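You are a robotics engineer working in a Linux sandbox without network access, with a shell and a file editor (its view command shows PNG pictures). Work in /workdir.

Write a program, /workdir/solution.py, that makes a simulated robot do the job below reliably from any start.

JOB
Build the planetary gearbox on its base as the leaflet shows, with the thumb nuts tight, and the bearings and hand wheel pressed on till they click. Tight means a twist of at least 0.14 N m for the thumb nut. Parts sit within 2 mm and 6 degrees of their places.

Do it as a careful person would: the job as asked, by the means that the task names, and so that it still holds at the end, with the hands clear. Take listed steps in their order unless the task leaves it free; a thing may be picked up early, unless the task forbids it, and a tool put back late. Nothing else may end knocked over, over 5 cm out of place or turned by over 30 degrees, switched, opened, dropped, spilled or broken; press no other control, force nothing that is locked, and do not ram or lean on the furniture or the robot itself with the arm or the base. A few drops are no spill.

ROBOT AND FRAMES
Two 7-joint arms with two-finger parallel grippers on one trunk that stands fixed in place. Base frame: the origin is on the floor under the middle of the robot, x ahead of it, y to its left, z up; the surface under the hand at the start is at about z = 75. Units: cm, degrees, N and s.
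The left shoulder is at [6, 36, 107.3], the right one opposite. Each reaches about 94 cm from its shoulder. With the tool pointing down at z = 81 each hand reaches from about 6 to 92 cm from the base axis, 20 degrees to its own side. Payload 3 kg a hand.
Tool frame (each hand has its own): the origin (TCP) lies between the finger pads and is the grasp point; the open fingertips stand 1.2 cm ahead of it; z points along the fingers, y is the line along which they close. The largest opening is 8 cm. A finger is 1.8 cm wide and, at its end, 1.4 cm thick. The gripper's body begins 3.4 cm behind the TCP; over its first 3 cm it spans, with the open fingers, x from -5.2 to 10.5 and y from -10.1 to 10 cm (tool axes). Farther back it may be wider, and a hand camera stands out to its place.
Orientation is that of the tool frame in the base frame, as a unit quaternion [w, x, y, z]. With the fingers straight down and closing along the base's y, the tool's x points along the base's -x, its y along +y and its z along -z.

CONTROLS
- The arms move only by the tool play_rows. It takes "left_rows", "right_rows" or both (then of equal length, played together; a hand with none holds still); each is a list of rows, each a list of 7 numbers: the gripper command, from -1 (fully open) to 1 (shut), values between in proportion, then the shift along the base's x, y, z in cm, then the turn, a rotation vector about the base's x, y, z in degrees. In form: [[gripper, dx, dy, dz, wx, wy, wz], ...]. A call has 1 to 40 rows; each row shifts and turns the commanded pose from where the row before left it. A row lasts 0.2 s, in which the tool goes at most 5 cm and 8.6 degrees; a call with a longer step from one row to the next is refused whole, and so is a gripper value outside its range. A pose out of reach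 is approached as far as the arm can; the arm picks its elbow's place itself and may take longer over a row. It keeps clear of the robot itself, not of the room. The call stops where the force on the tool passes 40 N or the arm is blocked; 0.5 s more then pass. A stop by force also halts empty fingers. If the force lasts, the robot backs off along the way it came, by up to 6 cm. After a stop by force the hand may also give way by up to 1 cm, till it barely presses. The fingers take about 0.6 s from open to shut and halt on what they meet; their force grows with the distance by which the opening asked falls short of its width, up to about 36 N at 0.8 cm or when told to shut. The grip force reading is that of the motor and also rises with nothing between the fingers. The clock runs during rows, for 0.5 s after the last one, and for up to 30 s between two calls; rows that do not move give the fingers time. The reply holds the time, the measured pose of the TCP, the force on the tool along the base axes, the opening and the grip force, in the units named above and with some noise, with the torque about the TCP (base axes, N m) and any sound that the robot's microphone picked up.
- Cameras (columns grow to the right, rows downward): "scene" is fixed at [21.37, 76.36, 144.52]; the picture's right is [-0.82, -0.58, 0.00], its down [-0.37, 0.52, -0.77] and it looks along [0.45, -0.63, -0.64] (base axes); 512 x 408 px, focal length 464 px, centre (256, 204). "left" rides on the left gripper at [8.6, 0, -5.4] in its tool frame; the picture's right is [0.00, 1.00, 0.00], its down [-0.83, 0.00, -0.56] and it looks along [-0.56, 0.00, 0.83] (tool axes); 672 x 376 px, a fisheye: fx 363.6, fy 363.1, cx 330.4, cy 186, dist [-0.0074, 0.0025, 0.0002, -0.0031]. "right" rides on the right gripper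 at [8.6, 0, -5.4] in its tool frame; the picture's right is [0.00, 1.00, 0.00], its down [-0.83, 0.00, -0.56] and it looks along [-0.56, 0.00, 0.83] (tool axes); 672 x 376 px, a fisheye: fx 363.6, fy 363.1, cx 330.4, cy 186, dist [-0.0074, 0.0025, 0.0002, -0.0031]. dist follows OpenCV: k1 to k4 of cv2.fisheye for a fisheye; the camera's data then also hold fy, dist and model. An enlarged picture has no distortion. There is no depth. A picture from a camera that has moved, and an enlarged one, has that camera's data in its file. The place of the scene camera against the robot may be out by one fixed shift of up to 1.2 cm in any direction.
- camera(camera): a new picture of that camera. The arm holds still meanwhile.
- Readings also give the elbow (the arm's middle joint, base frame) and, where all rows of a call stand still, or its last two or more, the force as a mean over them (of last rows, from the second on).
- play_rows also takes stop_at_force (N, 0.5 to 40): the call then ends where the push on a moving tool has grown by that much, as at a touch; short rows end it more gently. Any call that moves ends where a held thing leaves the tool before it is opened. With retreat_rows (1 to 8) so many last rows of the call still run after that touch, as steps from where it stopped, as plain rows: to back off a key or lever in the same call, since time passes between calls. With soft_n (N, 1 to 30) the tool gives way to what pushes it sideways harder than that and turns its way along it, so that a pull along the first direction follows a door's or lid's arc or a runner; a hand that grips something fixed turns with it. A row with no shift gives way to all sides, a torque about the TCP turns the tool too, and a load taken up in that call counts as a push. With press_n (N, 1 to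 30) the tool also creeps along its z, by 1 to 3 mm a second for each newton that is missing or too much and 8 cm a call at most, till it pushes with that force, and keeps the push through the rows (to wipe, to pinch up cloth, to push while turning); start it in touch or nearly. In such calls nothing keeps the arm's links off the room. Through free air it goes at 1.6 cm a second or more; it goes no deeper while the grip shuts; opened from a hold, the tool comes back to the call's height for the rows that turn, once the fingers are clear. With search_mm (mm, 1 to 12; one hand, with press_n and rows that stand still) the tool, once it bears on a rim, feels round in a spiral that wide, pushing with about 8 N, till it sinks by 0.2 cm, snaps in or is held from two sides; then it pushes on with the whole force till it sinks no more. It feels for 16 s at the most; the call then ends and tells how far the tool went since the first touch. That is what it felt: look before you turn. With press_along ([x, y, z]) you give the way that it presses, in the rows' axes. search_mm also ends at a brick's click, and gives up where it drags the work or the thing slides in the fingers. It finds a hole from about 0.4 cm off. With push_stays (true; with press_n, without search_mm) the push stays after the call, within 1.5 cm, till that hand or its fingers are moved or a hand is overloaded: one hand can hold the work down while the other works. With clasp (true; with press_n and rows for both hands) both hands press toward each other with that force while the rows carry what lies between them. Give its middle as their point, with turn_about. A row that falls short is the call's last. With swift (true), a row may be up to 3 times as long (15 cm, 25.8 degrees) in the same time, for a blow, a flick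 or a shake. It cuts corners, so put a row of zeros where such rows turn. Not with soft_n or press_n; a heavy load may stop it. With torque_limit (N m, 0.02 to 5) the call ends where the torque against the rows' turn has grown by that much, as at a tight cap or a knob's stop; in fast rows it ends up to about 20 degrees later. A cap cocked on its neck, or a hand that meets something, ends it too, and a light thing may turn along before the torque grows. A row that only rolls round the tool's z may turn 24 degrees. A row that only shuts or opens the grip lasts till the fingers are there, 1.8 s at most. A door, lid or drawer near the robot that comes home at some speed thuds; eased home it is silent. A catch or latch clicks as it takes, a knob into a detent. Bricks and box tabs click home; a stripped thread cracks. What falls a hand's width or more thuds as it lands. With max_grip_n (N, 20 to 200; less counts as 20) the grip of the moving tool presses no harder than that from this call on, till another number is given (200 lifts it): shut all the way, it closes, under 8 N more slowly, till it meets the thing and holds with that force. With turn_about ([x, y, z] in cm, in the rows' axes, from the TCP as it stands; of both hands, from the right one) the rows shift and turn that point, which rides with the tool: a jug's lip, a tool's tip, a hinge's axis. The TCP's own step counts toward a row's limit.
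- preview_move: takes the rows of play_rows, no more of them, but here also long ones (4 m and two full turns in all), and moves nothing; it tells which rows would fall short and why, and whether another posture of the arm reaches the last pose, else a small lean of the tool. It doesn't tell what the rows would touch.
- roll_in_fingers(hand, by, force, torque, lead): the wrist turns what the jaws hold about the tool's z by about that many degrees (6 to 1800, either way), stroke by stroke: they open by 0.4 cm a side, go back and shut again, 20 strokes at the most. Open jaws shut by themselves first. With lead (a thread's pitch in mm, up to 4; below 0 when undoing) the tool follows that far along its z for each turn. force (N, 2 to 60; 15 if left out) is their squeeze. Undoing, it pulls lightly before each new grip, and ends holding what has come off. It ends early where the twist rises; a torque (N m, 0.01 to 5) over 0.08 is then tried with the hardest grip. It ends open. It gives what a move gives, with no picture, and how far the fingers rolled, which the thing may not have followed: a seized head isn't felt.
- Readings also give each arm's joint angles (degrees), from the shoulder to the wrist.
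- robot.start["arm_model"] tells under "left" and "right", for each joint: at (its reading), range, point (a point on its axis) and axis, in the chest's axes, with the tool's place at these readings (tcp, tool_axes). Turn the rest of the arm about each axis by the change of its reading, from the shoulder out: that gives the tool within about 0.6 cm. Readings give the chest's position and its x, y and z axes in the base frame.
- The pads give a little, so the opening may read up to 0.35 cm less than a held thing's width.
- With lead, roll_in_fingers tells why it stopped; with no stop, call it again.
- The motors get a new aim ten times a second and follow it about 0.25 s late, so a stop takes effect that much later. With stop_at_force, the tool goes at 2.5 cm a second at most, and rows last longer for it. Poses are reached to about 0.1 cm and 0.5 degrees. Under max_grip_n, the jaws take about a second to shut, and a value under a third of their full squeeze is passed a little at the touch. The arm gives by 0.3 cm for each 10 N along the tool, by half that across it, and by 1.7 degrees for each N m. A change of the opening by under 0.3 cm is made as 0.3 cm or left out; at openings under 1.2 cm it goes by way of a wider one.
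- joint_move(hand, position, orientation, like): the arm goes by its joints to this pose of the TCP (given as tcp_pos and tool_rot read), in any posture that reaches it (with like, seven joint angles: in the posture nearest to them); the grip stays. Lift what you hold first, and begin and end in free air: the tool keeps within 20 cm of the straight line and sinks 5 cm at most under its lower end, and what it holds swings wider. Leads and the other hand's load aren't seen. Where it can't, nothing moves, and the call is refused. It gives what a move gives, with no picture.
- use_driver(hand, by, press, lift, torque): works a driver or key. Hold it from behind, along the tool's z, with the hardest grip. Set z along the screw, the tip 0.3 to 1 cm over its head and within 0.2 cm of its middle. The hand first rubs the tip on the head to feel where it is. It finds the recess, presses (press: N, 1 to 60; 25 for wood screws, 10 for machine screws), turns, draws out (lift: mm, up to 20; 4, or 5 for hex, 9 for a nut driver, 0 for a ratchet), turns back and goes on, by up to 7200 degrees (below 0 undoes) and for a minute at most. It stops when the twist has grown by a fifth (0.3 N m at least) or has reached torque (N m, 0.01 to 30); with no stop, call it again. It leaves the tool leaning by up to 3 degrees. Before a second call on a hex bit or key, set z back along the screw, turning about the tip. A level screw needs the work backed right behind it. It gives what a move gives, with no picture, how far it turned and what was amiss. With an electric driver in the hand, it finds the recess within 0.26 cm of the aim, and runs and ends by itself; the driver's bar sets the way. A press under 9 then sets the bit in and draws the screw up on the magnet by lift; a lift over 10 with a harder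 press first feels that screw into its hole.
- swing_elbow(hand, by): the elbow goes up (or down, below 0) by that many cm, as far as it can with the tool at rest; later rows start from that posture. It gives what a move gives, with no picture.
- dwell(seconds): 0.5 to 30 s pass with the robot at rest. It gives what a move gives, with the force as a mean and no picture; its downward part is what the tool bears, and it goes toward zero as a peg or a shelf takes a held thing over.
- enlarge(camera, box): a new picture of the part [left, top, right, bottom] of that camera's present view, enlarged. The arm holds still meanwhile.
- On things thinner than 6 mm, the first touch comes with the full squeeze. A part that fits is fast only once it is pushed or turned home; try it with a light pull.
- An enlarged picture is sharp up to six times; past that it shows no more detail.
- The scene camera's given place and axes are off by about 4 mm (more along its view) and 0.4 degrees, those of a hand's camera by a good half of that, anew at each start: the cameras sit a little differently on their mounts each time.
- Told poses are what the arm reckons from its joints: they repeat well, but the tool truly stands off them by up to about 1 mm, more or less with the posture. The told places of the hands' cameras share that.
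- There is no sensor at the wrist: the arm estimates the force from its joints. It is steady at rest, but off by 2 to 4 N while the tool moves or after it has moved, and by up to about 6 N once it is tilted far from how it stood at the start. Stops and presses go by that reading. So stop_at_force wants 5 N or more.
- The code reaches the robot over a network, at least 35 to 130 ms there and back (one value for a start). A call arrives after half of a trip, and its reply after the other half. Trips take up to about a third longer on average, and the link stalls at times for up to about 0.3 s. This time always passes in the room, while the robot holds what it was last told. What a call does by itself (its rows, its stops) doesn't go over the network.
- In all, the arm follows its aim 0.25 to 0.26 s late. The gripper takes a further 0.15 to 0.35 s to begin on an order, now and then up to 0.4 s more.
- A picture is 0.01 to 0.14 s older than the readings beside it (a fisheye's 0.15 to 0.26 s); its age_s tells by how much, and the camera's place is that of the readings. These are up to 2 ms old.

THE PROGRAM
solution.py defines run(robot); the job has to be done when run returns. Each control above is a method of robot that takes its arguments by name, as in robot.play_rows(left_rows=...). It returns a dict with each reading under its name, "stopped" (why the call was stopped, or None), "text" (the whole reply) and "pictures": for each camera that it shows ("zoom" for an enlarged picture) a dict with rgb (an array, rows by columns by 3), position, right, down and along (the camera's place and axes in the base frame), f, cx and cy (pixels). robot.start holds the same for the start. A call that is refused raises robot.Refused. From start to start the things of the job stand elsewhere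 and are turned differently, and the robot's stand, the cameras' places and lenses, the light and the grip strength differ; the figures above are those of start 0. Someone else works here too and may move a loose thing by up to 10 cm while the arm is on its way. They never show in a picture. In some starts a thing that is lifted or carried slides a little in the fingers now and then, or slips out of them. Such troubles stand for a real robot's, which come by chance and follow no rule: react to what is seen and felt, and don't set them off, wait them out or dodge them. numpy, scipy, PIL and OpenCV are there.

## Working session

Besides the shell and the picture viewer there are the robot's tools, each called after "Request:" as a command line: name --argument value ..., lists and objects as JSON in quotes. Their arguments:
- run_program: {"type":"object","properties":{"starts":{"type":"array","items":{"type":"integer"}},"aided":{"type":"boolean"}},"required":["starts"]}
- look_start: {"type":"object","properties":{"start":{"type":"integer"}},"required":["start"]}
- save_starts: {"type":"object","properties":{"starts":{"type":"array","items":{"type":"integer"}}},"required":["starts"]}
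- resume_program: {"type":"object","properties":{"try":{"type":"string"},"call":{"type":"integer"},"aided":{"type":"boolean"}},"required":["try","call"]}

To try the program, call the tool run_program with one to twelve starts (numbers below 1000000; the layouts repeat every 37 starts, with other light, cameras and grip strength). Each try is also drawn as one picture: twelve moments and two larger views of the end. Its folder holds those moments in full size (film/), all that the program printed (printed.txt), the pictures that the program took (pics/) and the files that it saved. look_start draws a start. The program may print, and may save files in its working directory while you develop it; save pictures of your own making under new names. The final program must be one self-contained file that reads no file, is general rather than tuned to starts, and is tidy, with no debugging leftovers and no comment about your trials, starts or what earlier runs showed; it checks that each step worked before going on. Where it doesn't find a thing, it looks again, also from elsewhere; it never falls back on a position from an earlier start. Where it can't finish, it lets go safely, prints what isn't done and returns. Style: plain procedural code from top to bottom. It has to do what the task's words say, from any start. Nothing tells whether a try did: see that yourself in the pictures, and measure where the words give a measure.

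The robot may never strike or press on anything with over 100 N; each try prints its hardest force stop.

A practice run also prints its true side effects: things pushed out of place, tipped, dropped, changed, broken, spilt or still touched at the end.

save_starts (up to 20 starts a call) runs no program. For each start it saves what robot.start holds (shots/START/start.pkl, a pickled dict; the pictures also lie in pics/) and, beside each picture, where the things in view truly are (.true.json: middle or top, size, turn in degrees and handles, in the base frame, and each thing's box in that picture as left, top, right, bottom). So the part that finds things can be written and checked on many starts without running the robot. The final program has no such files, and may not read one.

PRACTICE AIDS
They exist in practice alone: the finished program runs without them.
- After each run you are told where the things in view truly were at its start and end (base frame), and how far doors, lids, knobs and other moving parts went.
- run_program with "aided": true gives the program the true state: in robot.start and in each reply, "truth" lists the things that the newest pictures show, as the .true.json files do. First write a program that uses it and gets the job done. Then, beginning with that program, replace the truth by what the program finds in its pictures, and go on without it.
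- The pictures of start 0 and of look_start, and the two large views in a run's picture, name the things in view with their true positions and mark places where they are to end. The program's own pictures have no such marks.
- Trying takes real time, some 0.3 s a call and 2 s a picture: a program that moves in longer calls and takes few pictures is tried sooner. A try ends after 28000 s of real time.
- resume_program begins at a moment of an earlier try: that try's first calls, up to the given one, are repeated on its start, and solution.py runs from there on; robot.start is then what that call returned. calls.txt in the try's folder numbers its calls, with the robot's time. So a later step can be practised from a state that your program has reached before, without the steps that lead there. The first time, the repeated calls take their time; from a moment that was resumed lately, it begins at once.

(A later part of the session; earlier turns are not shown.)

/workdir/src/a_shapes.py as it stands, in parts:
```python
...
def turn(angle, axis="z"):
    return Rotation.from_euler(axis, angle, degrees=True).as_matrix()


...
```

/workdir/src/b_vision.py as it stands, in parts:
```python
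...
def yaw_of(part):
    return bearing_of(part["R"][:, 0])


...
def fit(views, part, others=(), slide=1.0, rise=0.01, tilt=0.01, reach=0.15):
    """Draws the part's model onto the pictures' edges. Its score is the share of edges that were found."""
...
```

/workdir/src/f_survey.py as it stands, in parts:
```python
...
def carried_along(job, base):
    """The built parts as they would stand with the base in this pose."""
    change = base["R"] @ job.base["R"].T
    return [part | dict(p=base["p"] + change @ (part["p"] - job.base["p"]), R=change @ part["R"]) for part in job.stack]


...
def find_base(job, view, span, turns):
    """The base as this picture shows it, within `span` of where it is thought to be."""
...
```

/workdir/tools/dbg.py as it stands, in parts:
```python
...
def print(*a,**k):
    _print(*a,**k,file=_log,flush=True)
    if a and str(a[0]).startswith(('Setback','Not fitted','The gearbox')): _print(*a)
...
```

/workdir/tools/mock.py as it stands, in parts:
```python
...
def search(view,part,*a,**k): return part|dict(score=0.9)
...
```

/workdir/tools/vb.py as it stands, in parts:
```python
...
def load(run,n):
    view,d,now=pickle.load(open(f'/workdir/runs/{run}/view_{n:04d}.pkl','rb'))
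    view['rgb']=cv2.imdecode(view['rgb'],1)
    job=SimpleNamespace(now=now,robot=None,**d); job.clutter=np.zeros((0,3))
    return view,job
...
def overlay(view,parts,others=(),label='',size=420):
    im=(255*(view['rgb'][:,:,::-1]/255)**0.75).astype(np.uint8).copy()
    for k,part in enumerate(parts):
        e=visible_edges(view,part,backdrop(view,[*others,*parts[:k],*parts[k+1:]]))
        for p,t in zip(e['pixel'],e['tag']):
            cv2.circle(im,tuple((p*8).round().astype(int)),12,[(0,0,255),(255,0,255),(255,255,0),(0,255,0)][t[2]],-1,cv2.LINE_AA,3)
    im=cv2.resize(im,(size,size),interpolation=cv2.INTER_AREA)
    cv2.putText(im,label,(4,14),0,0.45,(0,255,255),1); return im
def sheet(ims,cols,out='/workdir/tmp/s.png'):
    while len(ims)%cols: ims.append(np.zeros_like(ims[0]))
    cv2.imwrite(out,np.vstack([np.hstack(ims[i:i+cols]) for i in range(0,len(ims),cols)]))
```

View /workdir/tmp/s.png

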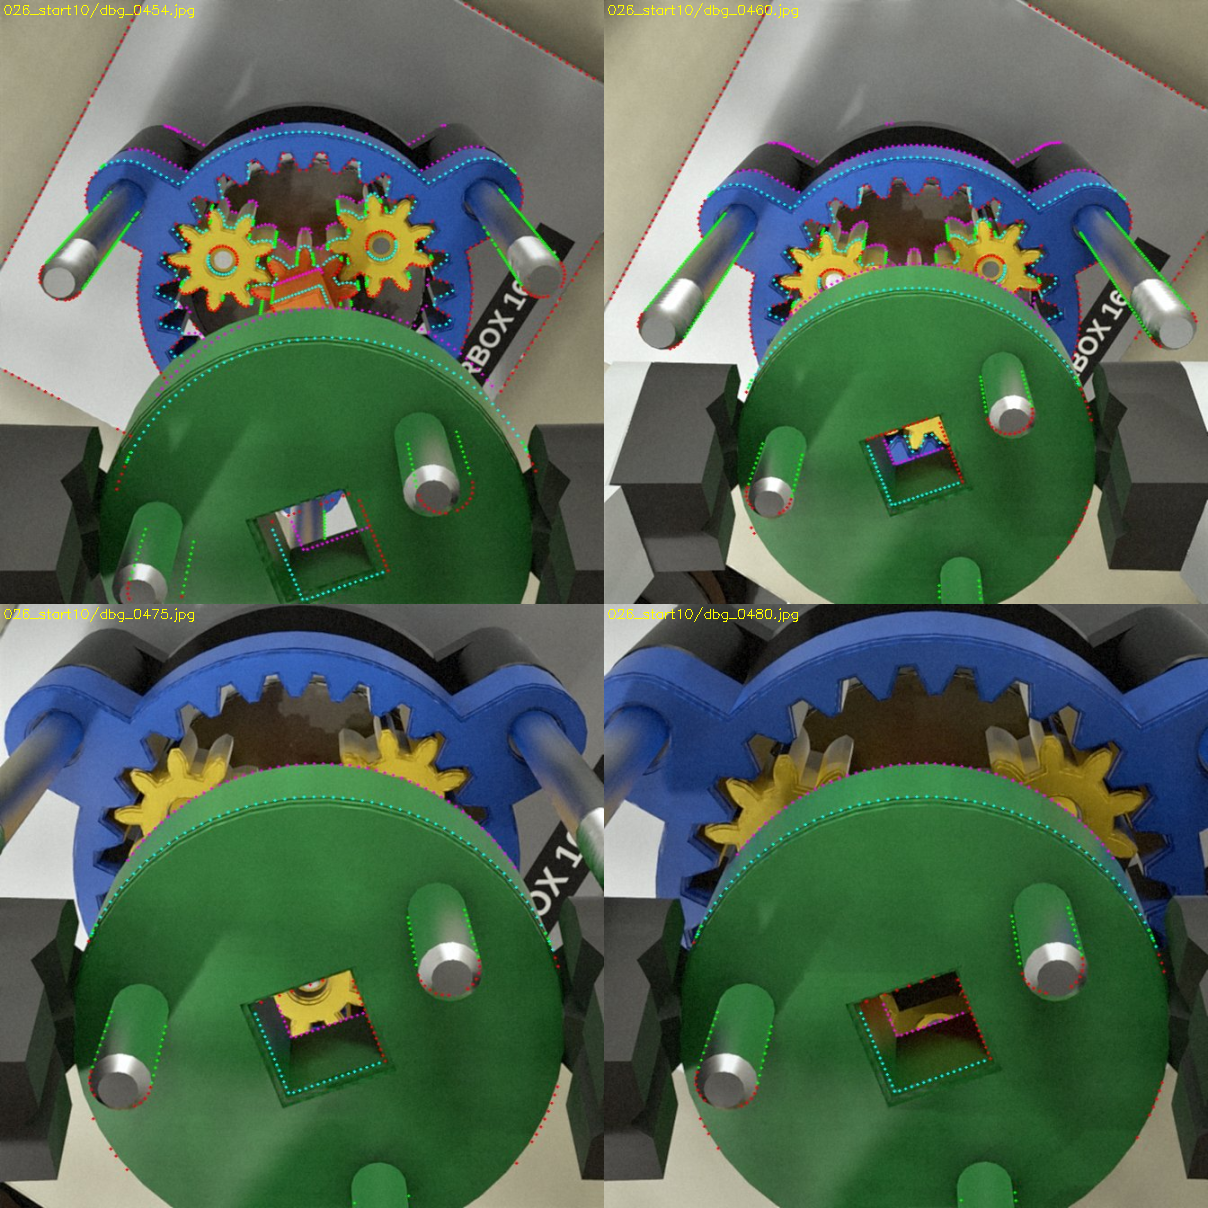

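```bash
cd /workdir && sed -n 385,450p runs/026_start16/log.txt | cut -c1-300
```

```text
 6:-0.16 6:0.04 6:-0.01 6:-0.03 6:0.01 [G 50 Fz 5.0 z 84.94] 10:0.17 5:0.27 5:0.24 5:0.38 5:0.35 [Fz 5.2 z 84.88 w 2.02]
  twist 0.31
  base base [76.41 10.07 75.04] yaw 67.0 tilt [ 0.1 -0. ] s 0.87 [-0.06 -0.02  0.01] dbg_1236 
      inp r 0.045 a -66.8 h 5.599 yaw -2.8 t 0.0 s 0.96
  SEAT thumb nut r 3.587 a -120.0 h 7.833 yaw 0.2 tilt 0.2 s 0.86 high -0.04
=== call 1236 STEP 18 thumb nut t 1835.9 real 3506 cpu 278
pick right thumb nut [ 77.65 -30.1   75.4 ] yaw 0.0 tilt [-0. -0.] s 0.62 -> [69.8  1.5 75. ] turn=0 offset=0.0 height=0.5 lean=0 cost=0.0 take_yaw=60.0 put_yaw=10.0 rooms=[0.5, 0.43]
  located thumb nut [ 77.66 -30.11  75.4 ] yaw 0.0 tilt [ 0. -0.] s 0.90 [ 0.01 -0.    0.  ] 0 dbg_1241
  located thumb nut [ 77.68 -30.08  75.41] yaw 0.0 tilt [ 0. -0.] s 0.79 [0.02 0.03 0.01] -0 dbg_1246
  held thumb nut [ 77.68 -30.07  78.4 ] yaw -0.0 tilt [0.1 0.1] s 0.88 moved [-0.   -0.07 -0.01] [-0.   0.2 -0. ] w 2.02 dbg_1252 
  grip turn=0 offset=0.0 height=0.5 lean=0 cost=0.0 take_yaw=60.0 put_yaw=10.0 rooms=[0.51, 0.43]
  held thumb nut [69.74  1.55 77.07] yaw -49.3 tilt [-0.2 -0.1] s 0.88 moved [-0.06  0.05  0.01] [-0.   0.1 -0. ] w 2.02 dbg_1257 
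  set down thumb nut [69.88  1.53 75.  ] yaw -49.9 tilt [ 0. -0.] s 0.00
pick left thumb nut [69.88  1.53 75.  ] yaw -49.9 tilt [ 0. -0.] s 0.00 -> [77.8 13.4 83.5] turn=0 offset=0.0 height=0.5 lean=0 cost=0.0 take_yaw=10.12 put_yaw=16.98 rooms=[0.3, 0.72]
  located thumb nut [69.6  1.5 75. ] yaw -49.9 tilt [-0. -0.] s 0.94 [-0.27 -0.04  0.  ] -0 dbg_1268
  located thumb nut [69.63  1.5  75.01] yaw -49.9 tilt [-0. -0.] s 0.86 [ 0.02 -0.    0.01] 0 dbg_1273
  held thumb nut [69.68  1.54 77.97] yaw -49.9 tilt [ 0.1 -0. ] s 0.87 moved [-0.04  0.04  0.01] [-0.  0.  0.] w 2.02 dbg_1279 
  grip turn=0 offset=0.0 height=0.5 lean=0 cost=0.0 take_yaw=10.12 put_yaw=16.98 rooms=[0.5, 0.72]
  base base [76.41 10.08 74.95] yaw 67.2 tilt [ 0.1 -0. ] s 0.72 [-0.    0.01 -0.1 ] dbg_1283 
      inp r 0.076 a -82.2 h 5.599 yaw -2.8 t 0.0 s 0.94
  held thumb nut [77.74 13.38 85.9 ] yaw -17.9 tilt [-0.  -0.2] s 0.88 moved [-0.03  0.01  0.  ] [-0. -0.  0.] w 2.02 dbg_1284 
  base base [76.4  10.02 75.04] yaw 66.9 tilt [ 0.1 -0. ] s 0.78 [-0.01 -0.06  0.1 ] dbg_1288 
  held thumb nut [77.86 13.32 84.46] yaw -42.7 tilt [0.1 0.2] s 0.81 moved [ 0.03 -0.04 -0.02] [0.3 0.1 0. ] w 2.02 dbg_1289 
  approach [-0.027  0.012  0.661] F [-1.1  1.3  0.3]
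  inserted [ 0.054  0.037 -0.069] F [ 0.2  1.5 -0.2]
=== call 1299 STEP 18 thumb nut t 1926.9 real 3622 cpu 283
  base base [76.4  10.09 75.05] yaw 67.3 tilt [ 0.1 -0. ] s 0.89 [0.   0.07 0.01] dbg_1303 
  SEAT thumb nut r 3.604 a 0.0 h 8.416 yaw 0.3 tilt 0.2 s 0.73 high 0.54
 3:0.21 3:0.21 3:0.05 3:0.01 240:0.00 240:-0.11 240:0.07 240:0.00 240:0.06 240:0.00 [G 50 Fz 5.4 z 84.84] 40:0.04 40:-0.01 40:-0.12 40:-0.06 40:-0.07 40:0.08 [Fz 3.8 z 84.75 w 2.02]
 [G 50 Fz 5.3 z 84.84] 40:-0.07 40:0.05 40:0.17 40:-0.10 40:-0.07 40:0.04 [Fz 2.7 z 84.78 w 2.05]
 [G 50 Fz 7.4 z 84.90] 40:0.07 40:-0.01 40:-0.02 40:0.11 40:0.32 [Fz 6.2 z 84.88 w 2.02]
 6:-0.17 6:0.05 6:0.07 6:0.06 6:0.00 [G 50 Fz 4.3 z 84.88] 10:0.31 5:0.15 5:0.24 5:0.40 5:0.32 [Fz 5.9 z 84.89 w 2.02]
  twist 0.28
 6:0.04 6:0.05 6:-0.09 6:0.03 6:0.00 [G 50 Fz 9.1 z 84.90] 10:0.21 5:0.20 5:0.15 5:0.20 5:0.42 [Fz 8.9 z 84.89 w 2.02]
  twist 0.23
Setback: the base is not where it was
=== call 1404 BACKOFF t 2075.9 real 4101 cpu 289
=== call 1406 STEP 18 thumb nut t 2081.7 real 4105 cpu 289
stock True front 67.0 ['tray [ 81.75 -16.5   75.  ] yaw 0.0 tilt [0. 0.] s 0.00', 'tray [80.   39.25 75.  ] yaw 0.0 tilt [0. 0.] s 0.00'] base [75.89 10.25 75.  ] yaw 59.8 tilt [ 0.1 -0. ] s 0.88
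    han 84.3,-36.3,75.0 0.87
=== call 1424 STEP 18 thumb nut t 2105.1 real 4175 cpu 337
=== call 1424 STEP 18 thumb nut t 2105.1 real 4175 cpu 337
  base base [75.8  10.18 75.05] yaw 59.8 tilt [ 0.1 -0. ] s 0.86 [-0.09 -0.08  0.05] dbg_1429 
  SEAT thumb nut r 3.586 a -0.3 h 7.818 yaw 0.3 tilt 0.9 s 0.79 high -0.05
 3:0.09 3:-0.10 3:0.09 3:0.02 [G 50 Fz 7.1 z 84.97] 40:0.27 [Fz 6.6 z 84.90 w 2.02]
 6:0.02 6:-0.07 6:-0.03 6:-0.07 6:-0.01 [G 50 Fz 5.5 z 84.95] 10:0.24 5:0.26 5:0.25 5:0.18 5:0.24 [Fz 6.1 z 84.93 w 1.98]
  twist 0.27
 6:-0.04 6:0.02 6:-0.01 6:0.02 6:0.05 [G 50 Fz 6.6 z 84.97] 10:0.15 5:0.32 5:0.19 5:0.16 5:0.41 [Fz 5.6 z 84.90 w 2.02]
  twist 0.24
  base base [75.78 10.32 75.07] yaw 59.9 tilt [ 0.1 -0. ] s 0.89 [-0.02  0.14  0.03] dbg_1480 
  SEAT thumb nut r 3.664 a -1.9 h 7.701 yaw 0.3 tilt 0.5 s 0.81 high -0.17
=== call 1480 STEP 19 hand wheel t 2202.3 real 4298 cpu 341
pick right hand wheel [ 84.29 -36.3   75.  ] yaw 0.0 tilt [-0. -0.] s 0.87 -> [77.  -5.2 75.4] turn=0 offset=0.0 height=0.8 lean=0 cost=0.0 take_yaw=-60.0 put_yaw=20.0 rooms=[0.55, 1.47]
  located hand wheel [ 84.26 -36.44  75.  ] yaw -0.0 tilt [-0. -0.] s 0.92 [-0.03 -0.15 -0.  ] -0 dbg_1485
  located hand wheel [ 84.28 -36.5   75.01] yaw -0.0 tilt [-0.  0.] s 0.82 [ 0.02 -0.05  0.01] -0 dbg_1490
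  held hand wheel [ 84.32 -36.43  77.97] yaw -0.0 tilt [-0.4 -0.1] s 0.91 moved [ 0.02  0.02 -0.01] [-0.4 -0.1 -0. ] w 2.84 dbg_1496 
  grip turn=0 offset=0.0 height=0.8 lean=0 cost=0.0 take_yaw=-60.0 put_yaw=20.0 rooms=[0.49, 1.47]
  held hand wheel [76.93 -5.39 77.47] yaw 80.4 tilt [-0.4 -0.2] s 0.91 moved [ 0.02 -0.04 -0.04] [ 0.  -0.3  0. ] w 2.84 dbg_1501 
  set down hand wheel [77.02 -5.2  75.4 ] yaw 80.4 tilt [0. 0.] s 0.00
pick left hand wheel [77.02 -5.2  75.4 ] yaw 80.4 tilt [0. 0.] s 0.00 -> [75.8 10.3 83.8] turn=0 offset=-0.1 height=0.94 lean=10 cost=0.15 take_yaw=-29.59 put_yaw=-0.06 rooms=[1.24, 0.48]
  located hand wheel [76.83 -5.22 75.4 ] yaw 80.4 tilt [-0.  0.] s 0.88 [-0.18 -0.02 -0.  ] -0 dbg_1512
  located hand wheel [76.85 -5.22 75.4 ] yaw 80.4 tilt [-0.  0.] s 0.85 [0.02 0.   0.01] -0 dbg_1517
  held hand wheel [76.85 -5.24 78.39] yaw 80.4 tilt [-0.2  0.2] s 0.92 moved [-0.02 -0.03 -0.01] [ 0.1 -0.3 -0. ] w 2.84 dbg_1523 
  grip turn=0 offset=0.23 height=0.9 lean=7.0 cost=0.13 take_yaw=-29.59 put_yaw=-0.06 rooms=[1.21, 0.44]
  base base [75.81 10.33 75.  ] yaw 59.2 tilt [ 0.1 -0. ] s 0.80 [ 0.03  0.01 -0.07] dbg_1527 
  held hand wheel [75.7  10.61 86.22] yaw 144.4 tilt [-0.6 -0.9] s 0.70 moved [0.02 0.08 0.  ] [-0.  -0.3  0. ] w 2.84 dbg_1528 
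```

```bash
cd /workdir && for d in runs/026_start*; do echo "$(basename $d) G=$(grep -o '\[G [0-9]*' $d/log.txt | awk '{s+=$2;n++}END{print s/n}') $(grep '  twist' $d/log.txt | awk '{t=t" "$NF; s+=$NF; n++}END{print "mean",s/n,":",t}')"; done; cat tools/vb.py
```

```text
026_start0 G=36 mean 0.151818 :  0.05 -0.03 0.27 0.21 0.20 0.16 0.04 0.20 0.06 0.22 0.29
026_start10 G=34.9048 mean 0.198182 :  0.17 0.14 0.08 0.30 0.26 0.01 0.14 0.32 0.19 0.30 0.27
026_start13 G=42 mean 0.245 :  0.10 0.20 0.22 0.28 0.31 0.04 0.47 0.34
026_start14 G=44.0556 mean 0.19125 :  0.02 0.19 0.22 0.33 0.17 0.07 0.23 0.30
026_start15 G=37.0714 mean 0.241429 :  0.33 0.28 0.15 0.18 0.21 0.32 0.22
026_start16 G=49.9474 mean 0.25375 :  0.22 0.28 0.20 0.31 0.28 0.23 0.27 0.24
026_start17 G=40 mean 0.263333 :  0.30 0.28 0.31 0.19 0.31 0.19
026_start18 G=47 mean 0.301667 :  0.29 0.33 0.28 0.32 0.29 0.30
026_start19 G=37 mean 0.179167 :  0.02 0.18 0.26 -0.02 0.37 0.22 0.28 0.14 0.19 0.15 0.19 0.17
026_start4 G=40.9333 mean 0.227143 :  0.14 0.15 0.24 0.29 0.26 0.27 0.24
026_start6 G=41.8889 mean 0.18125 :  0.20 0.24 0.04 -0.05 0.28 0.17 0.33 0.24
026_start9 G=37.1429 mean 0.214167 :  0.30 0.12 0.27 0.14 0.16 0.31 0.19 0.25 0.30 0.08 0.29 0.16
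# offline bench helpers
import pickle,re,glob,sys,os
_src=''.join(open(f).read() for f in sorted(glob.glob('/workdir/src/[a-z]_*.py')))
exec(_src)
def load(run,n):
    view,d,now=pickle.load(open(f'/workdir/runs/{run}/view_{n:04d}.pkl','rb'))
    view['rgb']=cv2.imdecode(view['rgb'],1)
    job=SimpleNamespace(now=now,robot=None,**d); job.clutter=np.zeros((0,3))
    return view,job
def calls(run,word):
    return [(int(re.search(r'dbg_(\d+)',l).group(1)),l.strip()) for l in open(f'/workdir/runs/{run}/log.txt') if l.startswith('  '+word) and 'dbg_' in l]
def overlay(view,parts,others=(),label='',size=420):
    im=(255*(view['rgb'][:,:,::-1]/255)**0.75).astype(np.uint8).copy()
    for k,part in enumerate(parts):
        e=visible_edges(view,part,backdrop(view,[*others,*parts[:k],*parts[k+1:]]))
        for p,t in zip(e['pixel'],e['tag']):
            cv2.circle(im,tuple((p*8).round().astype(int)),12,[(0,0,255),(255,0,255),(255,255,0),(0,255,0)][t[2]],-1,cv2.LINE_AA,3)
    im=cv2.resize(im,(size,size),interpolation=cv2.INTER_AREA)
    cv2.putText(im,label,(4,14),0,0.45,(0,255,255),1); return im
def sheet(ims,cols,out='/workdir/tmp/s.png'):
    while len(ims)%cols: ims.append(np.zeros_like(ims[0]))
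    cv2.imwrite(out,np.vstack([np.hstack(ims[i:i+cols]) for i in range(0,len(ims),cols)]))
```

```bash
cd /workdir && for s in 0 10 19; do echo == $s; awk '/STEP 16/{f=1} /STEP 19/{f=0} f' runs/026_start$s/log.txt | grep -E "twist|\[G|BASEMOVED|STEP|SEAT" | sed -E 's/tilt \[[^]]*\]//; s/ z [0-9.]+//g; s/ w [0-9.]+//; s/ real.*//' | cut -c1-210; done
```

```text
== 0
=== call 860 STEP 16 thumb nut t 1354.8
=== call 900 STEP 16 thumb nut t 1405.4
  SEAT thumb nut r 3.610 a 120.1 h 8.377 yaw -0.3 tilt 0.4 s 0.75 high 0.51
 3:-0.05 3:0.03 3:0.00 3:-0.08 240:-0.02 240:-0.14 240:0.00 240:0.02 240:-0.07 240:-0.03 [G 36 Fz 7.3] 40:-0.07 40:-0.07 40:-0.06 40:0.12 [Fz 7.2]
 6:-0.05 6:-0.04 6:-0.08 6:-0.14 6:-0.18 [G 36 Fz 6.8] 10:-0.20 5:0.04 5:-0.05 5:0.00 5:-0.01 [Fz 6.2]
  twist 0.05
 [G 36 Fz 6.0] 40:-0.19 40:0.02 40:-0.14 40:0.11 [Fz 7.5]
 6:0.04 6:-0.04 6:0.15 6:-0.08 6:-0.05 [G 36 Fz 8.8] 10:-0.02 5:-0.11 5:-0.01 5:-0.04 5:0.06 [Fz 9.3]
  twist -0.03
 [G 36 Fz 7.1] 40:-0.21 40:-0.11 40:-0.14 40:0.01 40:-0.13 40:-0.05 [Fz 8.4]
 [G 36 Fz 10.3] 40:0.18 [Fz 9.1]
 6:-0.22 6:-0.04 6:-0.10 6:-0.05 6:-0.08 [G 36 Fz 8.9] 10:0.20 5:0.22 5:0.06 5:0.15 5:0.21 [Fz 9.5]
  twist 0.27
 6:-0.06 6:-0.08 6:-0.04 6:0.03 6:-0.03 [G 36 Fz 7.9] 10:0.09 5:0.14 5:0.24 5:0.23 5:0.16 [Fz 6.9]
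  twist 0.21
  SEAT thumb nut r 3.609 a 120.1 h 7.802 yaw -0.3 tilt 0.4 s 0.77 high -0.07
=== call 1038 STEP 17 thumb nut t 1595.8
=== call 1078 STEP 17 thumb nut t 1647.5
  SEAT thumb nut r 3.611 a -120.2 h 8.400 yaw -0.2 tilt 0.2 s 0.84 high 0.53
 3:0.01 3:0.05 3:0.01 3:0.03 240:-0.06 240:-0.09 240:-0.02 240:0.03 240:-0.08 240:-0.13 [G 36 Fz 4.9] 40:-0.17 40:-0.02 40:0.02 40:0.06 40:-0.13 40:-0.11 [Fz 8.2]
 [G 36 Fz 6.4] 40:-0.05 40:0.04 40:-0.19 40:0.08 40:-0.03 40:-0.08 [Fz 9.0]
 [G 36 Fz 6.1] 40:-0.03 40:-0.05 40:0.05 40:0.02 40:0.21 [Fz 3.8]
 6:0.12 6:-0.03 6:0.01 6:-0.09 6:0.03 [G 36 Fz 5.4] 10:0.09 5:0.33 5:0.16 5:0.15 5:0.32 [Fz 7.0]
  twist 0.20
 6:0.02 6:0.04 6:0.03 6:-0.14 6:-0.11 [G 36 Fz 6.3] 10:0.28 5:0.14 5:0.08 5:0.03 5:0.13 [Fz 5.4]
  twist 0.16
  SEAT thumb nut r 3.597 a -120.0 h 7.822 yaw -0.2 tilt 0.4 s 0.81 high -0.05
=== call 1183 STEP 18 thumb nut t 1801.5
=== call 1252 STEP 18 thumb nut t 1898.1
  SEAT thumb nut r 3.590 a -0.2 h 8.405 yaw -0.4 tilt 0.4 s 0.79 high 0.54
 3:-0.05 3:0.09 3:0.15 3:0.04 240:0.01 240:-0.18 240:-0.03 240:-0.05 240:-0.05 240:-0.10 [G 36 Fz 4.0] 40:-0.02 40:0.02 40:-0.09 40:-0.07 40:0.02 40:-0.12 [Fz 3.6]
 [G 36 Fz 6.2] 40:-0.20 40:0.15 [Fz 7.4]
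 6:-0.10 6:-0.08 6:-0.09 6:-0.17 6:-0.05 [G 36 Fz 5.9] 10:-0.20 5:0.04 5:-0.05 5:-0.05 5:-0.03 [Fz 6.2]
  twist 0.04
 [G 36 Fz 8.0] 40:0.06 40:-0.16 40:-0.03 40:-0.17 40:0.08 40:-0.11 [Fz 7.5]
 [G 36 Fz 6.1] 40:0.07 40:0.18 [Fz 9.8]
 6:-0.11 6:0.01 6:-0.13 6:0.02 6:-0.15 [G 36 Fz 4.2] 10:0.11 5:0.04 5:0.05 5:0.21 5:0.23 [Fz 6.2]
  twist 0.20
 6:-0.01 6:0.02 6:-0.01 6:0.05 6:-0.03 [G 36 Fz 7.0] 10:0.03 5:0.16 5:-0.10 5:0.05 5:0.18 [Fz 8.1]
  twist 0.06
 [G 36 Fz 4.8] 40:0.24 [Fz 6.8]
 6:-0.04 6:-0.07 6:-0.02 6:0.01 6:-0.08 [G 36 Fz 5.1] 10:0.19 5:0.22 5:0.10 5:0.19 5:0.20 [Fz 5.7]
  twist 0.22
 6:-0.10 6:-0.22 6:-0.12 6:-0.20 6:-0.11 [G 36 Fz 8.6] 10:0.22 5:0.05 5:0.14 5:0.14 5:0.17 [Fz 7.9]
  twist 0.29
  base base [78.49 16.   75.03] yaw 53.3  s 0.85 [0.23 0.84 0.01] dbg_1412 BASEMOVED
  SEAT thumb nut r 3.588 a -0.5 h 7.797 yaw -0.4 tilt 1.0 s 0.75 high -0.07
== 10
=== call 972 STEP 16 thumb nut t 1552.7
=== call 1013 STEP 16 thumb nut t 1602.3
  SEAT thumb nut r 3.591 a 120.0 h 8.440 yaw -0.1 tilt 0.5 s 0.77 high 0.57
 3:-0.15 3:-0.11 3:-0.19 3:-0.16 240:-0.11 240:-0.09 240:-0.09 240:-0.20 240:-0.14 240:-0.20 240:-0.06 [G 35 Fz 8.3] 40:-0.12 40:-0.19 40:-0.18 40:-0.11 40:-0.26 40:-0.13 [Fz 8.1]
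 [G 35 Fz 7.6] 40:-0.15 40:-0.22 40:-0.16 40:0.00 40:0.08 [Fz 6.4]
 6:-0.05 6:-0.11 6:-0.11 6:-0.17 6:-0.18 [G 35 Fz 4.4] 10:0.01 5:0.03 5:0.11 5:0.13 5:-0.05 [Fz 5.4]
  twist 0.17
 6:-0.04 6:0.06 6:0.01 6:-0.05 6:-0.10 [G 35 Fz 6.1] 10:0.17 5:0.24 5:0.14 5:0.03 5:0.02 [Fz 6.0]
  twist 0.14
 [G 35 Fz 7.3] 40:0.13 [Fz 7.6]
 6:-0.06 6:-0.06 6:-0.03 6:-0.13 6:-0.13 [G 35 Fz 8.3] 10:0.00 5:-0.03 5:-0.08 5:0.05 5:0.04 [Fz 6.5]
  twist 0.08
 [G 35 Fz 4.9] 40:0.23 [Fz 4.2]
 6:-0.12 6:-0.12 6:-0.10 6:-0.03 6:-0.09 [G 34 Fz 5.7] 10:0.18 5:0.22 5:0.34 5:0.19 5:0.10 [Fz 6.4]
  twist 0.30
 6:-0.11 6:-0.21 6:-0.18 6:-0.16 6:-0.20 [G 34 Fz 5.2] 10:0.17 5:0.14 5:0.06 5:0.03 5:0.02 [Fz 7.3]
  twist 0.26
  base base [77.79 11.68 75.02] yaw 94.3  s 0.67 [-0.   -0.2   0.02] dbg_1168 BASEMOVED
  SEAT thumb nut r 3.593 a 120.0 h 7.864 yaw -0.1 tilt 0.5 s 0.78 high -0.00
=== call 1168 STEP 17 thumb nut t 1798.5
=== call 1202 STEP 17 thumb nut t 1840.9
  SEAT thumb nut r 3.604 a -119.8 h 8.460 yaw 0.0 tilt 0.2 s 0.82 high 0.59
 3:-0.05 3:-0.09 3:-0.11 3:-0.12 240:-0.06 240:-0.24 240:-0.17 240:-0.19 240:-0.12 240:-0.24 240:-0.19 [G 35 Fz 8.4] 40:-0.13 40:-0.25 40:-0.13 40:-0.07 40:-0.06 40:-0.20 [Fz 6.7]
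 [G 35 Fz 7.3] 40:-0.16 40:-0.24 40:0.05 [Fz 4.8]
 6:-0.26 6:-0.17 6:-0.21 6:-0.14 6:-0.19 [G 35 Fz 8.7] 10:-0.31 5:-0.25 5:-0.09 5:-0.12 5:-0.16 [Fz 9.2]
  twist 0.01
 [G 35 Fz 8.8] 40:0.05 [Fz 6.3]
 6:0.00 6:0.00 6:-0.07 6:-0.07 6:-0.11 [G 35 Fz 6.6] 10:0.14 5:0.12 5:0.08 5:0.07 5:0.04 [Fz 5.6]
  twist 0.14
 [G 35 Fz 8.7] 40:-0.05 40:0.03 [Fz 6.0]
 6:-0.19 6:-0.26 6:-0.10 6:-0.16 6:-0.17 [G 35 Fz 9.2] 10:0.05 5:0.20 5:0.13 5:0.21 5:0.15 [Fz 7.2]
  twist 0.32
 6:-0.07 6:-0.09 6:-0.10 6:-0.12 6:-0.22 [G 35 Fz 7.9] 10:-0.09 5:0.03 5:0.10 5:0.16 5:0.13 [Fz 6.8]
  twist 0.19
  base base [78.39 12.19 75.  ] yaw 85.0  s 0.80 [ 0.61  0.53 -0.02] dbg_1341 BASEMOVED
  SEAT thumb nut r 3.634 a -120.2 h 7.854 yaw 0.0 tilt 1.0 s 0.81 high -0.02
=== call 1341 STEP 18 thumb nut t 2028.2
=== call 1410 STEP 18 thumb nut t 2121.9
  SEAT thumb nut r 3.612 a -0.1 h 8.448 yaw -0.3 tilt 0.3 s 0.76 high 0.58
 3:-0.17 3:-0.07 3:-0.08 3:-0.03 240:-0.13 240:-0.05 240:-0.14 240:-0.15 240:-0.08 240:-0.15 240:-0.18 [G 35 Fz 6.4] 40:-0.18 40:-0.09 40:-0.24 40:-0.15 40:-0.18 40:-0.19 [Fz 6.1]
 [G 35 Fz 6.9] 40:-0.16 40:-0.07 40:-0.07 40:-0.11 40:-0.01 40:0.20 [Fz 6.7]
 6:-0.20 6:-0.17 6:-0.07 6:-0.12 6:-0.24 [G 35 Fz 6.7] 10:0.17 5:0.17 5:0.14 5:0.12 5:0.10 [Fz 6.9]
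  twist 0.30
 6:-0.13 6:-0.19 6:-0.18 6:-0.18 6:-0.09 [G 35 Fz 6.5] 10:0.07 5:0.03 5:0.05 5:0.17 5:0.27 [Fz 6.1]
  twist 0.27
  base base [77.84 11.99 75.03] yaw 77.6  s 0.87 [-0.53 -0.23 -0.01] dbg_1509 BASEMOVED
  SEAT thumb nut r 3.632 a -2.1 h 7.730 yaw -0.3 tilt 0.7 s 0.83 high -0.14
== 19
=== call 890 STEP 16 thumb nut t 1330.8
=== call 928 STEP 16 thumb nut t 1377.9
  SEAT thumb nut r 3.625 a 119.5 h 8.452 yaw -0.2 tilt 0.4 s 0.85 high 0.58
 3:0.17 3:0.15 3:0.04 3:0.04 240:-0.04 240:0.13 240:0.03 240:0.02 240:0.01 240:0.11 240:0.06 [G 37 Fz 6.7] 40:0.05 40:0.04 40:0.05 40:0.21 [Fz 6.2]
 6:0.04 6:0.12 6:0.11 6:-0.04 6:0.05 [G 37 Fz 5.9] 10:0.09 5:0.10 5:0.04 5:0.01 5:0.12 [Fz 5.9]
  twist 0.02
 [G 37 Fz 5.9] 40:-0.05 40:0.13 40:0.12 40:0.05 40:-0.04 40:0.40 [Fz 6.2]
 6:0.24 6:0.09 6:0.21 6:0.13 6:0.08 [G 37 Fz 5.9] 10:0.34 5:0.14 5:0.33 5:0.45 5:0.39 [Fz 5.8]
  twist 0.18
 6:-0.11 6:0.02 6:0.13 6:0.14 6:0.22 [G 37 Fz 6.6] 10:0.34 5:0.20 5:0.31 5:0.43 5:0.43 [Fz 5.5]
  twist 0.26
  SEAT thumb nut r 3.626 a 119.6 h 7.883 yaw -0.2 tilt 0.6 s 0.81 high 0.01
=== call 1040 STEP 17 thumb nut t 1536.3
=== call 1074 STEP 17 thumb nut t 1581.5
  SEAT thumb nut r 3.590 a -119.8 h 8.444 yaw 0.0 tilt 0.5 s 0.77 high 0.58
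 3:0.20 3:-0.02 3:0.15 3:-0.06 240:0.00 240:0.11 240:0.14 240:0.15 240:0.20 240:0.16 240:0.01 [G 37 Fz 6.2] 40:-0.08 40:0.01 40:0.02 40:0.06 40:0.00 40:-0.01 [Fz 6.1]
 [G 37 Fz 7.0] 40:0.03 40:0.16 40:0.27 [Fz 5.0]
 6:0.08 6:0.09 6:0.09 6:-0.09 6:0.19 [G 37 Fz 7.0] 10:0.00 5:0.08 5:0.04 5:0.13 5:0.01 [Fz 7.0]
  twist -0.02
 [G 37 Fz 5.6] 40:0.35 [Fz 6.9]
 6:0.08 6:0.02 6:-0.05 6:0.07 6:-0.06 [G 37 Fz 6.7] 10:0.46 5:0.44 5:0.23 5:0.43 5:0.33 [Fz 8.5]
  twist 0.37
 6:0.10 6:-0.04 6:0.06 6:0.04 6:0.24 [G 37 Fz 6.3] 10:0.57 5:0.33 5:0.26 5:0.07 5:0.29 [Fz 6.6]
  twist 0.22
  SEAT thumb nut r 3.582 a -119.7 h 7.856 yaw 0.0 tilt 0.3 s 0.78 high -0.01
=== call 1191 STEP 18 thumb nut t 1742.0
=== call 1254 STEP 18 thumb nut t 1829.0
  SEAT thumb nut r 3.620 a 0.4 h 8.455 yaw 0.0 tilt 0.5 s 0.84 high 0.58
 3:0.19 3:0.24 3:0.06 3:0.12 240:0.05 240:0.03 240:-0.09 240:0.09 240:0.06 240:-0.01 240:0.05 [G 37 Fz 5.3] 40:0.11 40:0.10 40:0.07 40:0.07 40:0.13 40:0.04 [Fz 5.9]
 [G 37 Fz 6.3] 40:-0.07 40:0.16 40:-0.04 40:0.10 40:0.11 40:0.24 [Fz 3.9]
 6:-0.02 6:0.07 6:0.12 6:0.09 6:0.09 [G 37 Fz 5.3] 10:0.35 5:0.24 5:0.41 5:0.35 5:0.39 [Fz 7.1]
  twist 0.28
 6:0.12 6:0.08 6:-0.03 6:0.25 6:0.18 [G 37 Fz 6.7] 10:0.30 5:0.06 5:0.34 5:0.26 5:0.35 [Fz 5.0]
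  twist 0.14
 [G 38 Fz 3.8] 40:0.21 40:0.50 [Fz 4.3]
 6:-0.01 6:-0.02 6:0.16 6:0.03 6:-0.01 [G 37 Fz 6.2] 10:0.43 5:0.31 5:0.15 5:0.13 5:0.10 [Fz 2.7]
  twist 0.19
 6:0.09 6:0.11 6:0.16 6:0.04 6:-0.05 [G 36 Fz 5.7] 10:0.25 5:0.27 5:0.25 5:0.19 5:0.12 [Fz 5.5]
  twist 0.15
 [G 37 Fz 3.9] 40:0.12 40:0.22 [Fz 6.1]
 6:0.19 6:0.07 6:0.13 6:0.06 6:0.11 [G 37 Fz 7.6] 10:0.40 5:0.26 5:0.24 5:0.26 5:0.35 [Fz 7.4]
  twist 0.19
 6:0.05 6:0.10 6:0.09 6:0.14 6:-0.03 [G 37 Fz 5.3] 10:0.39 5:0.25 5:0.11 5:0.27 5:0.18 [Fz 5.9]
  twist 0.17
  base base [76.68 14.67 74.99] yaw -2.3  s 0.79 [-0.04  1.03  0.01] dbg_1427 BASEMOVED
  SEAT thumb nut r 3.602 a 0.8 h 7.852 yaw 0.0 tilt 0.5 s 0.80 high -0.02
```

```bash
cd /workdir && cat > tmp/t1.py <<'E'
exec(open('/workdir/tools/vb.py').read())
view,job=load('026_start16',1404)
print(job.base['p'],yaw_of(job.base))
b=fit([view], job.base, job.stack + view["carried"], rise=0.1, reach=0.3); print(b['p'],yaw_of(b),b['score'])
for angle in range(-27,28,3):
    base = job.base | dict(R=turn(angle) @ job.base["R"])
    s=search(view, base, carried_along(job, base) + view["carried"], 2, step=0.1)
    f=fit([view], s, carried_along(job, s) + view["carried"], rise=0.1, reach=0.4)
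    print(angle,s['p'].round(2),'%.2f'%s['score'],f['p'].round(2),'%.1f %.2f'%(yaw_of(f),f['score']))
t=job.base|dict(p=np.array([75.8,10.18,75.03]),R=turn(59.8))
f=fit([view], t, carried_along(job, t), rise=0.1, reach=0.3); print(f['p'],yaw_of(f),f['score'])
b=find_base(job,view,2,range(-27,28,3))
sheet([overlay(view,[b],carried_along(job,b),size=600),overlay(view,[f],carried_along(job,f),size=600)],2)
E
python3 tmp/t1.py; for d in runs/026_start*; do echo $(basename $d) $(grep -m1 "^stock" $d/log.txt | grep -o "base \[[^]]*\] yaw [-0-9.]*") '->' $(grep "^  base" $d/log.txt | tail -1 | grep -o "base \[[^]]*\] yaw [-0-9.]*"); done
```

```text
[76.40153768 10.09307229 75.04936522] 67.26003393591601
[76.41476857 10.09465994 75.04460421] 68.20184150300251 0.28037703713190926
-27 [77.7   9.89 75.05] 0.38 [77.7   9.86 75.03] 39.3 0.18
-24 [76.6  10.79 75.05] 0.38 [76.75 10.74 75.04] 45.0 0.19
-21 [77.3  10.29 75.05] 0.38 [77.36 10.3  75.08] 46.4 0.20
-18 [77.4   9.99 75.05] 0.42 [77.34 10.2  75.07] 46.4 0.20
-15 [76.9  10.29 75.05] 0.52 [76.81 10.27 75.06] 51.6 0.22
-12 [76.9   9.99 75.05] 0.51 [76.91  9.95 75.04] 55.4 0.28
-9 [75.8  10.19 75.05] 0.59 [75.84 10.16 75.07] 59.8 0.91
-6 [76.   10.09 75.05] 0.60 [75.83 10.16 75.07] 59.8 0.87
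-3 [77.4   9.89 75.05] 0.56 [77.58  9.79 75.05] 66.0 0.31
0 [77.6   9.79 75.05] 0.61 [77.62  9.79 75.07] 66.8 0.29
3 [77.8   9.79 75.05] 0.53 [77.82  9.84 75.05] 68.6 0.25
6 [78.    9.69 75.05] 0.52 [77.97  9.7  75.04] 72.1 0.25
9 [78.2   9.69 75.05] 0.53 [78.21  9.67 75.07] 76.0 0.24
12 [78.3   9.59 75.05] 0.53 [78.24  9.68 75.04] 76.0 0.21
15 [78.    8.69 75.05] 0.41 [78.    8.53 75.04] 84.9 0.18
18 [76.    8.69 75.05] 0.47 [76.05  8.54 75.05] 87.8 0.26
21 [75.7   8.49 75.05] 0.48 [75.97  8.49 75.07] 89.0 0.29
24 [76.    8.29 75.05] 0.40 [76.21  8.51 75.04] 88.5 0.24
27 [76.5   8.19 75.05] 0.33 [76.44  8.02 75.06] 94.6 0.25
[75.83599954 10.16400831 75.07069074] 59.80452717189497 0.8806246806274761
026_start0 base [81.99 13.95 75. ] yaw 70.3 -> base [78.49 15.99 75. ] yaw 53.3
026_start10 base [80.13 11.07 75. ] yaw 101.0 -> base [77.89 12. 74.99] yaw 77.6
026_start13 base [76.49 10.8 75. ] yaw 67.0 -> base [76.92 10.92 75. ] yaw 64.8
026_start14 base [75.15 15.38 75. ] yaw 173.9 -> base [75.09 15.13 74.97] yaw 170.7
026_start15 base [77.16 21.09 74.99] yaw 3.9 -> base [77.37 20.94 74.96] yaw 2.7
026_start16 base [79.99 10.76 75. ] yaw 80.0 -> base [75.79 10.32 75.05] yaw 59.9
026_start17 base [74.73 5.1 75. ] yaw -58.4 -> base [74.74 4.81 74.98] yaw -60.1
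026_start18 base [80.06 10.04 75. ] yaw -82.4 -> base [76.59 10.64 75.03] yaw -78.1
026_start19 base [76.74 13.77 75. ] yaw 13.0 -> base [76.69 14.71 74.99] yaw -1.9
026_start4 base [78.85 -1.95 75.01] yaw -2.4 -> base [73.67 -2.48 74.92] yaw -14.1
026_start6 base [80.51 4.94 75. ] yaw 90.7 -> base [75.12 4.41 75.04] yaw 75.8
026_start9 -> base [72.06 -0.25 74.91] yaw 174.7
```

View /workdir/tmp/s.png

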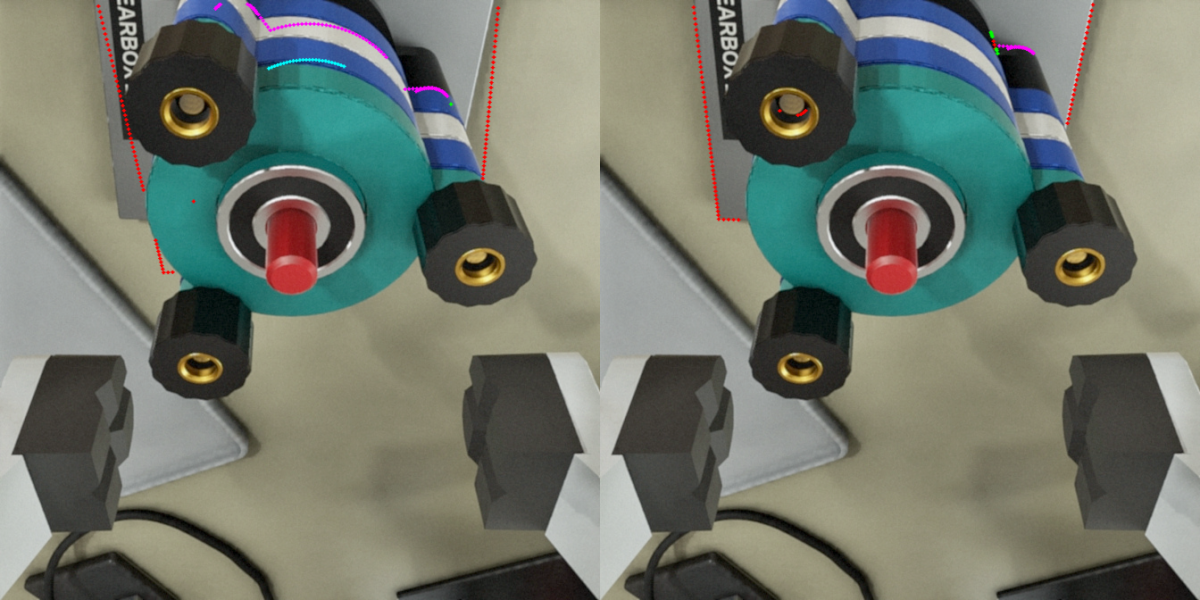

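```bash
cd /workdir && for s in 0 19; do echo == $s; grep -n -B8 -A14 "slipped out" runs/026_start$s/log.txt | cut -c1-260; done; grep -c SLID runs/02[36]_start*/log.txt runs/023_start*/printed.txt 2>/dev/null
```

```text
== 0
17-=== call 84 STEP 0 bearing t 191.7 real 773 cpu 141
18-pick left bearing [66.45 48.24 75.4 ] yaw -0.0 tilt [ 0. -0.] s 0.96 -> [78.2 15.3 76.6] turn=0 offset=0.26 height=0.48 lean=4 cost=0.21 take_yaw=30.0 put_yaw=0.45 rooms=[0.5, 0.09]
19-  located bearing [66.41 48.2  75.39] yaw 0.0 tilt [-0. -0.] s 0.91 [-0.04 -0.04 -0.01] 0 dbg_0089
20-  located bearing [66.4  48.2  75.38] yaw 0.0 tilt [-0. -0.] s 0.83 [-0.01 -0.01 -0.01] 0 dbg_0094
21-  held bearing [66.44 48.13 78.33] yaw -0.0 tilt [-0.3 -0.1] s 0.76 moved [-0.01 -0.1  -0.03] [ 0.1 -0.4 -0. ] w 2.86 dbg_0100 
22-  grip turn=0 offset=0.42 height=0.46 lean=2.8 cost=0.22 take_yaw=40.0 put_yaw=0.45 rooms=[0.6, 0.09]
23-    [102] >> stopped in row 7 (left hand): the held thing left the tool; the commanded pose is now the measured one | heard: thud
24-    [102] play: p [72.1  30.95 86.77] err [-5.65 15.52 -0.02] F [-1.2, 1.1, 0.7] M [-0.18, 0.01, 0.02] w 0.0 t 247.9
25:Setback: the bearing slipped out of the fingers
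26-=== call 103 BACKOFF t 249.0 real 827 cpu 146
27-=== call 106 STEP 0 bearing t 252.0 real 830 cpu 146
28-=== call 106 STEP 0 bearing t 252.0 real 830 cpu 146
29-  base base [78.23 15.33 74.99] yaw 60.4 tilt [-0. -0.] s 0.90 [ 0.02 -0.01  0.01] dbg_0110 
30-  SEAT bearing r 0.012 a 32.9 h 1.176 yaw -0.0 tilt 0.0 s 0.28 high -0.19
31-  base base [78.19 15.35 74.96] yaw 60.4 tilt [-0. -0.] s 0.85 [-0.04  0.02 -0.03] dbg_0113 
32-  SEAT bearing r 0.015 a 90.4 h 1.182 yaw 0.0 tilt 0.2 s 0.25 high -0.19
33-  base base [78.22 15.36 75.01] yaw 60.4 tilt [-0. -0.] s 0.83 [0.03 0.01 0.05] dbg_0116 
34-  SEAT bearing r 0.009 a 159.5 h 1.178 yaw 0.0 tilt 0.1 s 0.22 high -0.19
35-Setback: the bearing does not sit at its place
36-=== call 116 BACKOFF t 271.2 real 854 cpu 149
37-=== call 118 STEP 0 bearing t 274.7 real 856 cpu 149
38-stock True front 57.5 ['tray [ 71.75 -11.5   75.  ] yaw 0.0 tilt [0. 0.] s 0.00', 'tray [71.5 43.  75. ] yaw -6.0 tilt [ 0. -0.] s 0.00'] base [78.22 15.36 75.01] yaw 60.4 tilt [-0. -0.] s 0.83
39-    rin 74.9,-11.4,75.4 0.94; cov 74.9,-21.9,75.4 0.91; han 65.9,-24.9,75.4 0.89; pla 65.9,-2.4,75.4 0.87; pla 65.9,-6.9,75.4 0.86; upp 74.3,-2.3,75.4 0.86; pla 65.9,2.1,75.4 0.83; rin 74.9,42.8,75.4 0.80; pla 64.4,30.4,75.4 0.79; thu 71.5,-31.0,75.0 0.79; 
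== 19
266-=== call 709 STEP 14 cover t 1052.1 real 1796 cpu 205
267-pick right cover [ 74.4  -23.93  75.4 ] yaw 82.3 tilt [0. 0.] s 0.93 -> [74.8 -3.2 75.4] turn=0 offset=-0.3 height=0.2 lean=0 cost=0.02 take_yaw=82.32 put_yaw=30.0 rooms=[0.46, 0.46]
268-  located cover [ 74.38 -23.83  75.37] yaw 82.2 tilt [-0.  0.] s 0.90 [-0.02  0.11 -0.03] -0 dbg_0715
269-  located cover [ 74.4  -23.77  75.37] yaw 82.2 tilt [-0.  0.] s 0.86 [ 0.02  0.06 -0.  ] -0 dbg_0720
270-  held cover [ 74.39 -23.81  78.35] yaw 82.1 tilt [0.1 0.4] s 0.87 moved [-0.06 -0.03 -0.05] [-0.   0.4  0.1] w 5.87 dbg_0726 
271-  grip turn=0 offset=-0.3 height=0.2 lean=0 cost=0.02 take_yaw=82.21 put_yaw=30.0 rooms=[0.46, 0.46]
272-    [727] >> stopped in row 6 (right hand): the held thing left the tool; the commanded pose is now the measured one | 
273-    [727] play: p [ 74.47 -23.42  87.15] err [ 0.07  0.07 -0.06] F [1.9, 0.2, 1.0] M [-0.08, 0.23, 0.11] w 3.67 t 1078.0
274:Setback: the cover slipped out of the fingers
275-=== call 728 BACKOFF t 1079.0 real 1822 cpu 207
276-=== call 731 STEP 14 cover t 1082.0 real 1824 cpu 207
277-=== call 731 STEP 14 cover t 1082.0 real 1824 cpu 207
278-  base base [76.93 13.89 74.93] yaw 13.3 tilt [0.  0.1] s 0.62 [0.01 0.01 0.01] dbg_0737 
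279-      pla r 1.564 a 109.8 h 5.622 yaw 18.0 t 0.0 s 0.78 | pla r 1.588 a -125.5 h 5.619 yaw 19.4 t 0.0 s 0.79 | inp r 0.080 a -30.2 h 5.604 yaw 4.1 t 0.0 s 0.79
280-  SEAT cover r 0.021 a -108.5 h 6.735 yaw 0.0 tilt 0.3 s 0.11 high -0.13
281-  base base [76.87 13.89 75.05] yaw 13.5 tilt [0.  0.1] s 0.68 [-0.06 -0.    0.13] dbg_0740 
282-      pla r 1.564 a 109.8 h 5.622 yaw 18.0 t 0.0 s 0.78 | pla r 1.588 a -125.5 h 5.619 yaw 19.4 t 0.0 s 0.79 | inp r 0.080 a -30.2 h 5.604 yaw 4.1 t 0.0 s 0.79
283-  SEAT cover r 0.006 a -137.8 h 6.933 yaw 0.4 tilt 0.1 s 0.09 high 0.07
284-  base base [76.9  13.91 74.95] yaw 13.6 tilt [0. 0.] s 0.72 [ 0.03  0.03 -0.1 ] dbg_0743 
285-      pla r 1.564 a 109.8 h 5.622 yaw 18.0 t 0.0 s 0.78 | pla r 1.588 a -125.5 h 5.619 yaw 19.4 t 0.0 s 0.79 | inp r 0.056 a 18.2 h 5.603 yaw 7.2 t 0.0 s 0.73
286-  SEAT cover r 0.008 a -90.6 h 6.824 yaw -0.0 tilt 0.0 s 0.12 high -0.04
287-Setback: the cover does not sit at its place
288-=== call 743 BACKOFF t 1106.8 real 1850 cpu 212
runs/023_start1/log.txt:0
runs/023_start11/log.txt:1
runs/023_start12/log.txt:0
runs/023_start2/log.txt:1
runs/023_start3/log.txt:1
runs/023_start5/log.txt:4
runs/023_start7/log.txt:0
runs/023_start8/log.txt:6
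runs/026_start0/log.txt:2
runs/026_start10/log.txt:0
runs/026_start13/log.txt:0
runs/026_start14/log.txt:1
runs/026_start15/log.txt:0
runs/026_start16/log.txt:0
runs/026_start17/log.txt:0
runs/026_start18/log.txt:0
runs/026_start19/log.txt:0
runs/026_start4/log.txt:0
runs/026_start6/log.txt:0
runs/026_start9/log.txt:2
runs/023_start1/printed.txt:0
runs/023_start11/printed.txt:1
runs/023_start12/printed.txt:0
runs/023_start2/printed.txt:1
runs/023_start3/printed.txt:1
runs/023_start5/printed.txt:4
runs/023_start7/printed.txt:0
runs/023_start8/printed.txt:6
```

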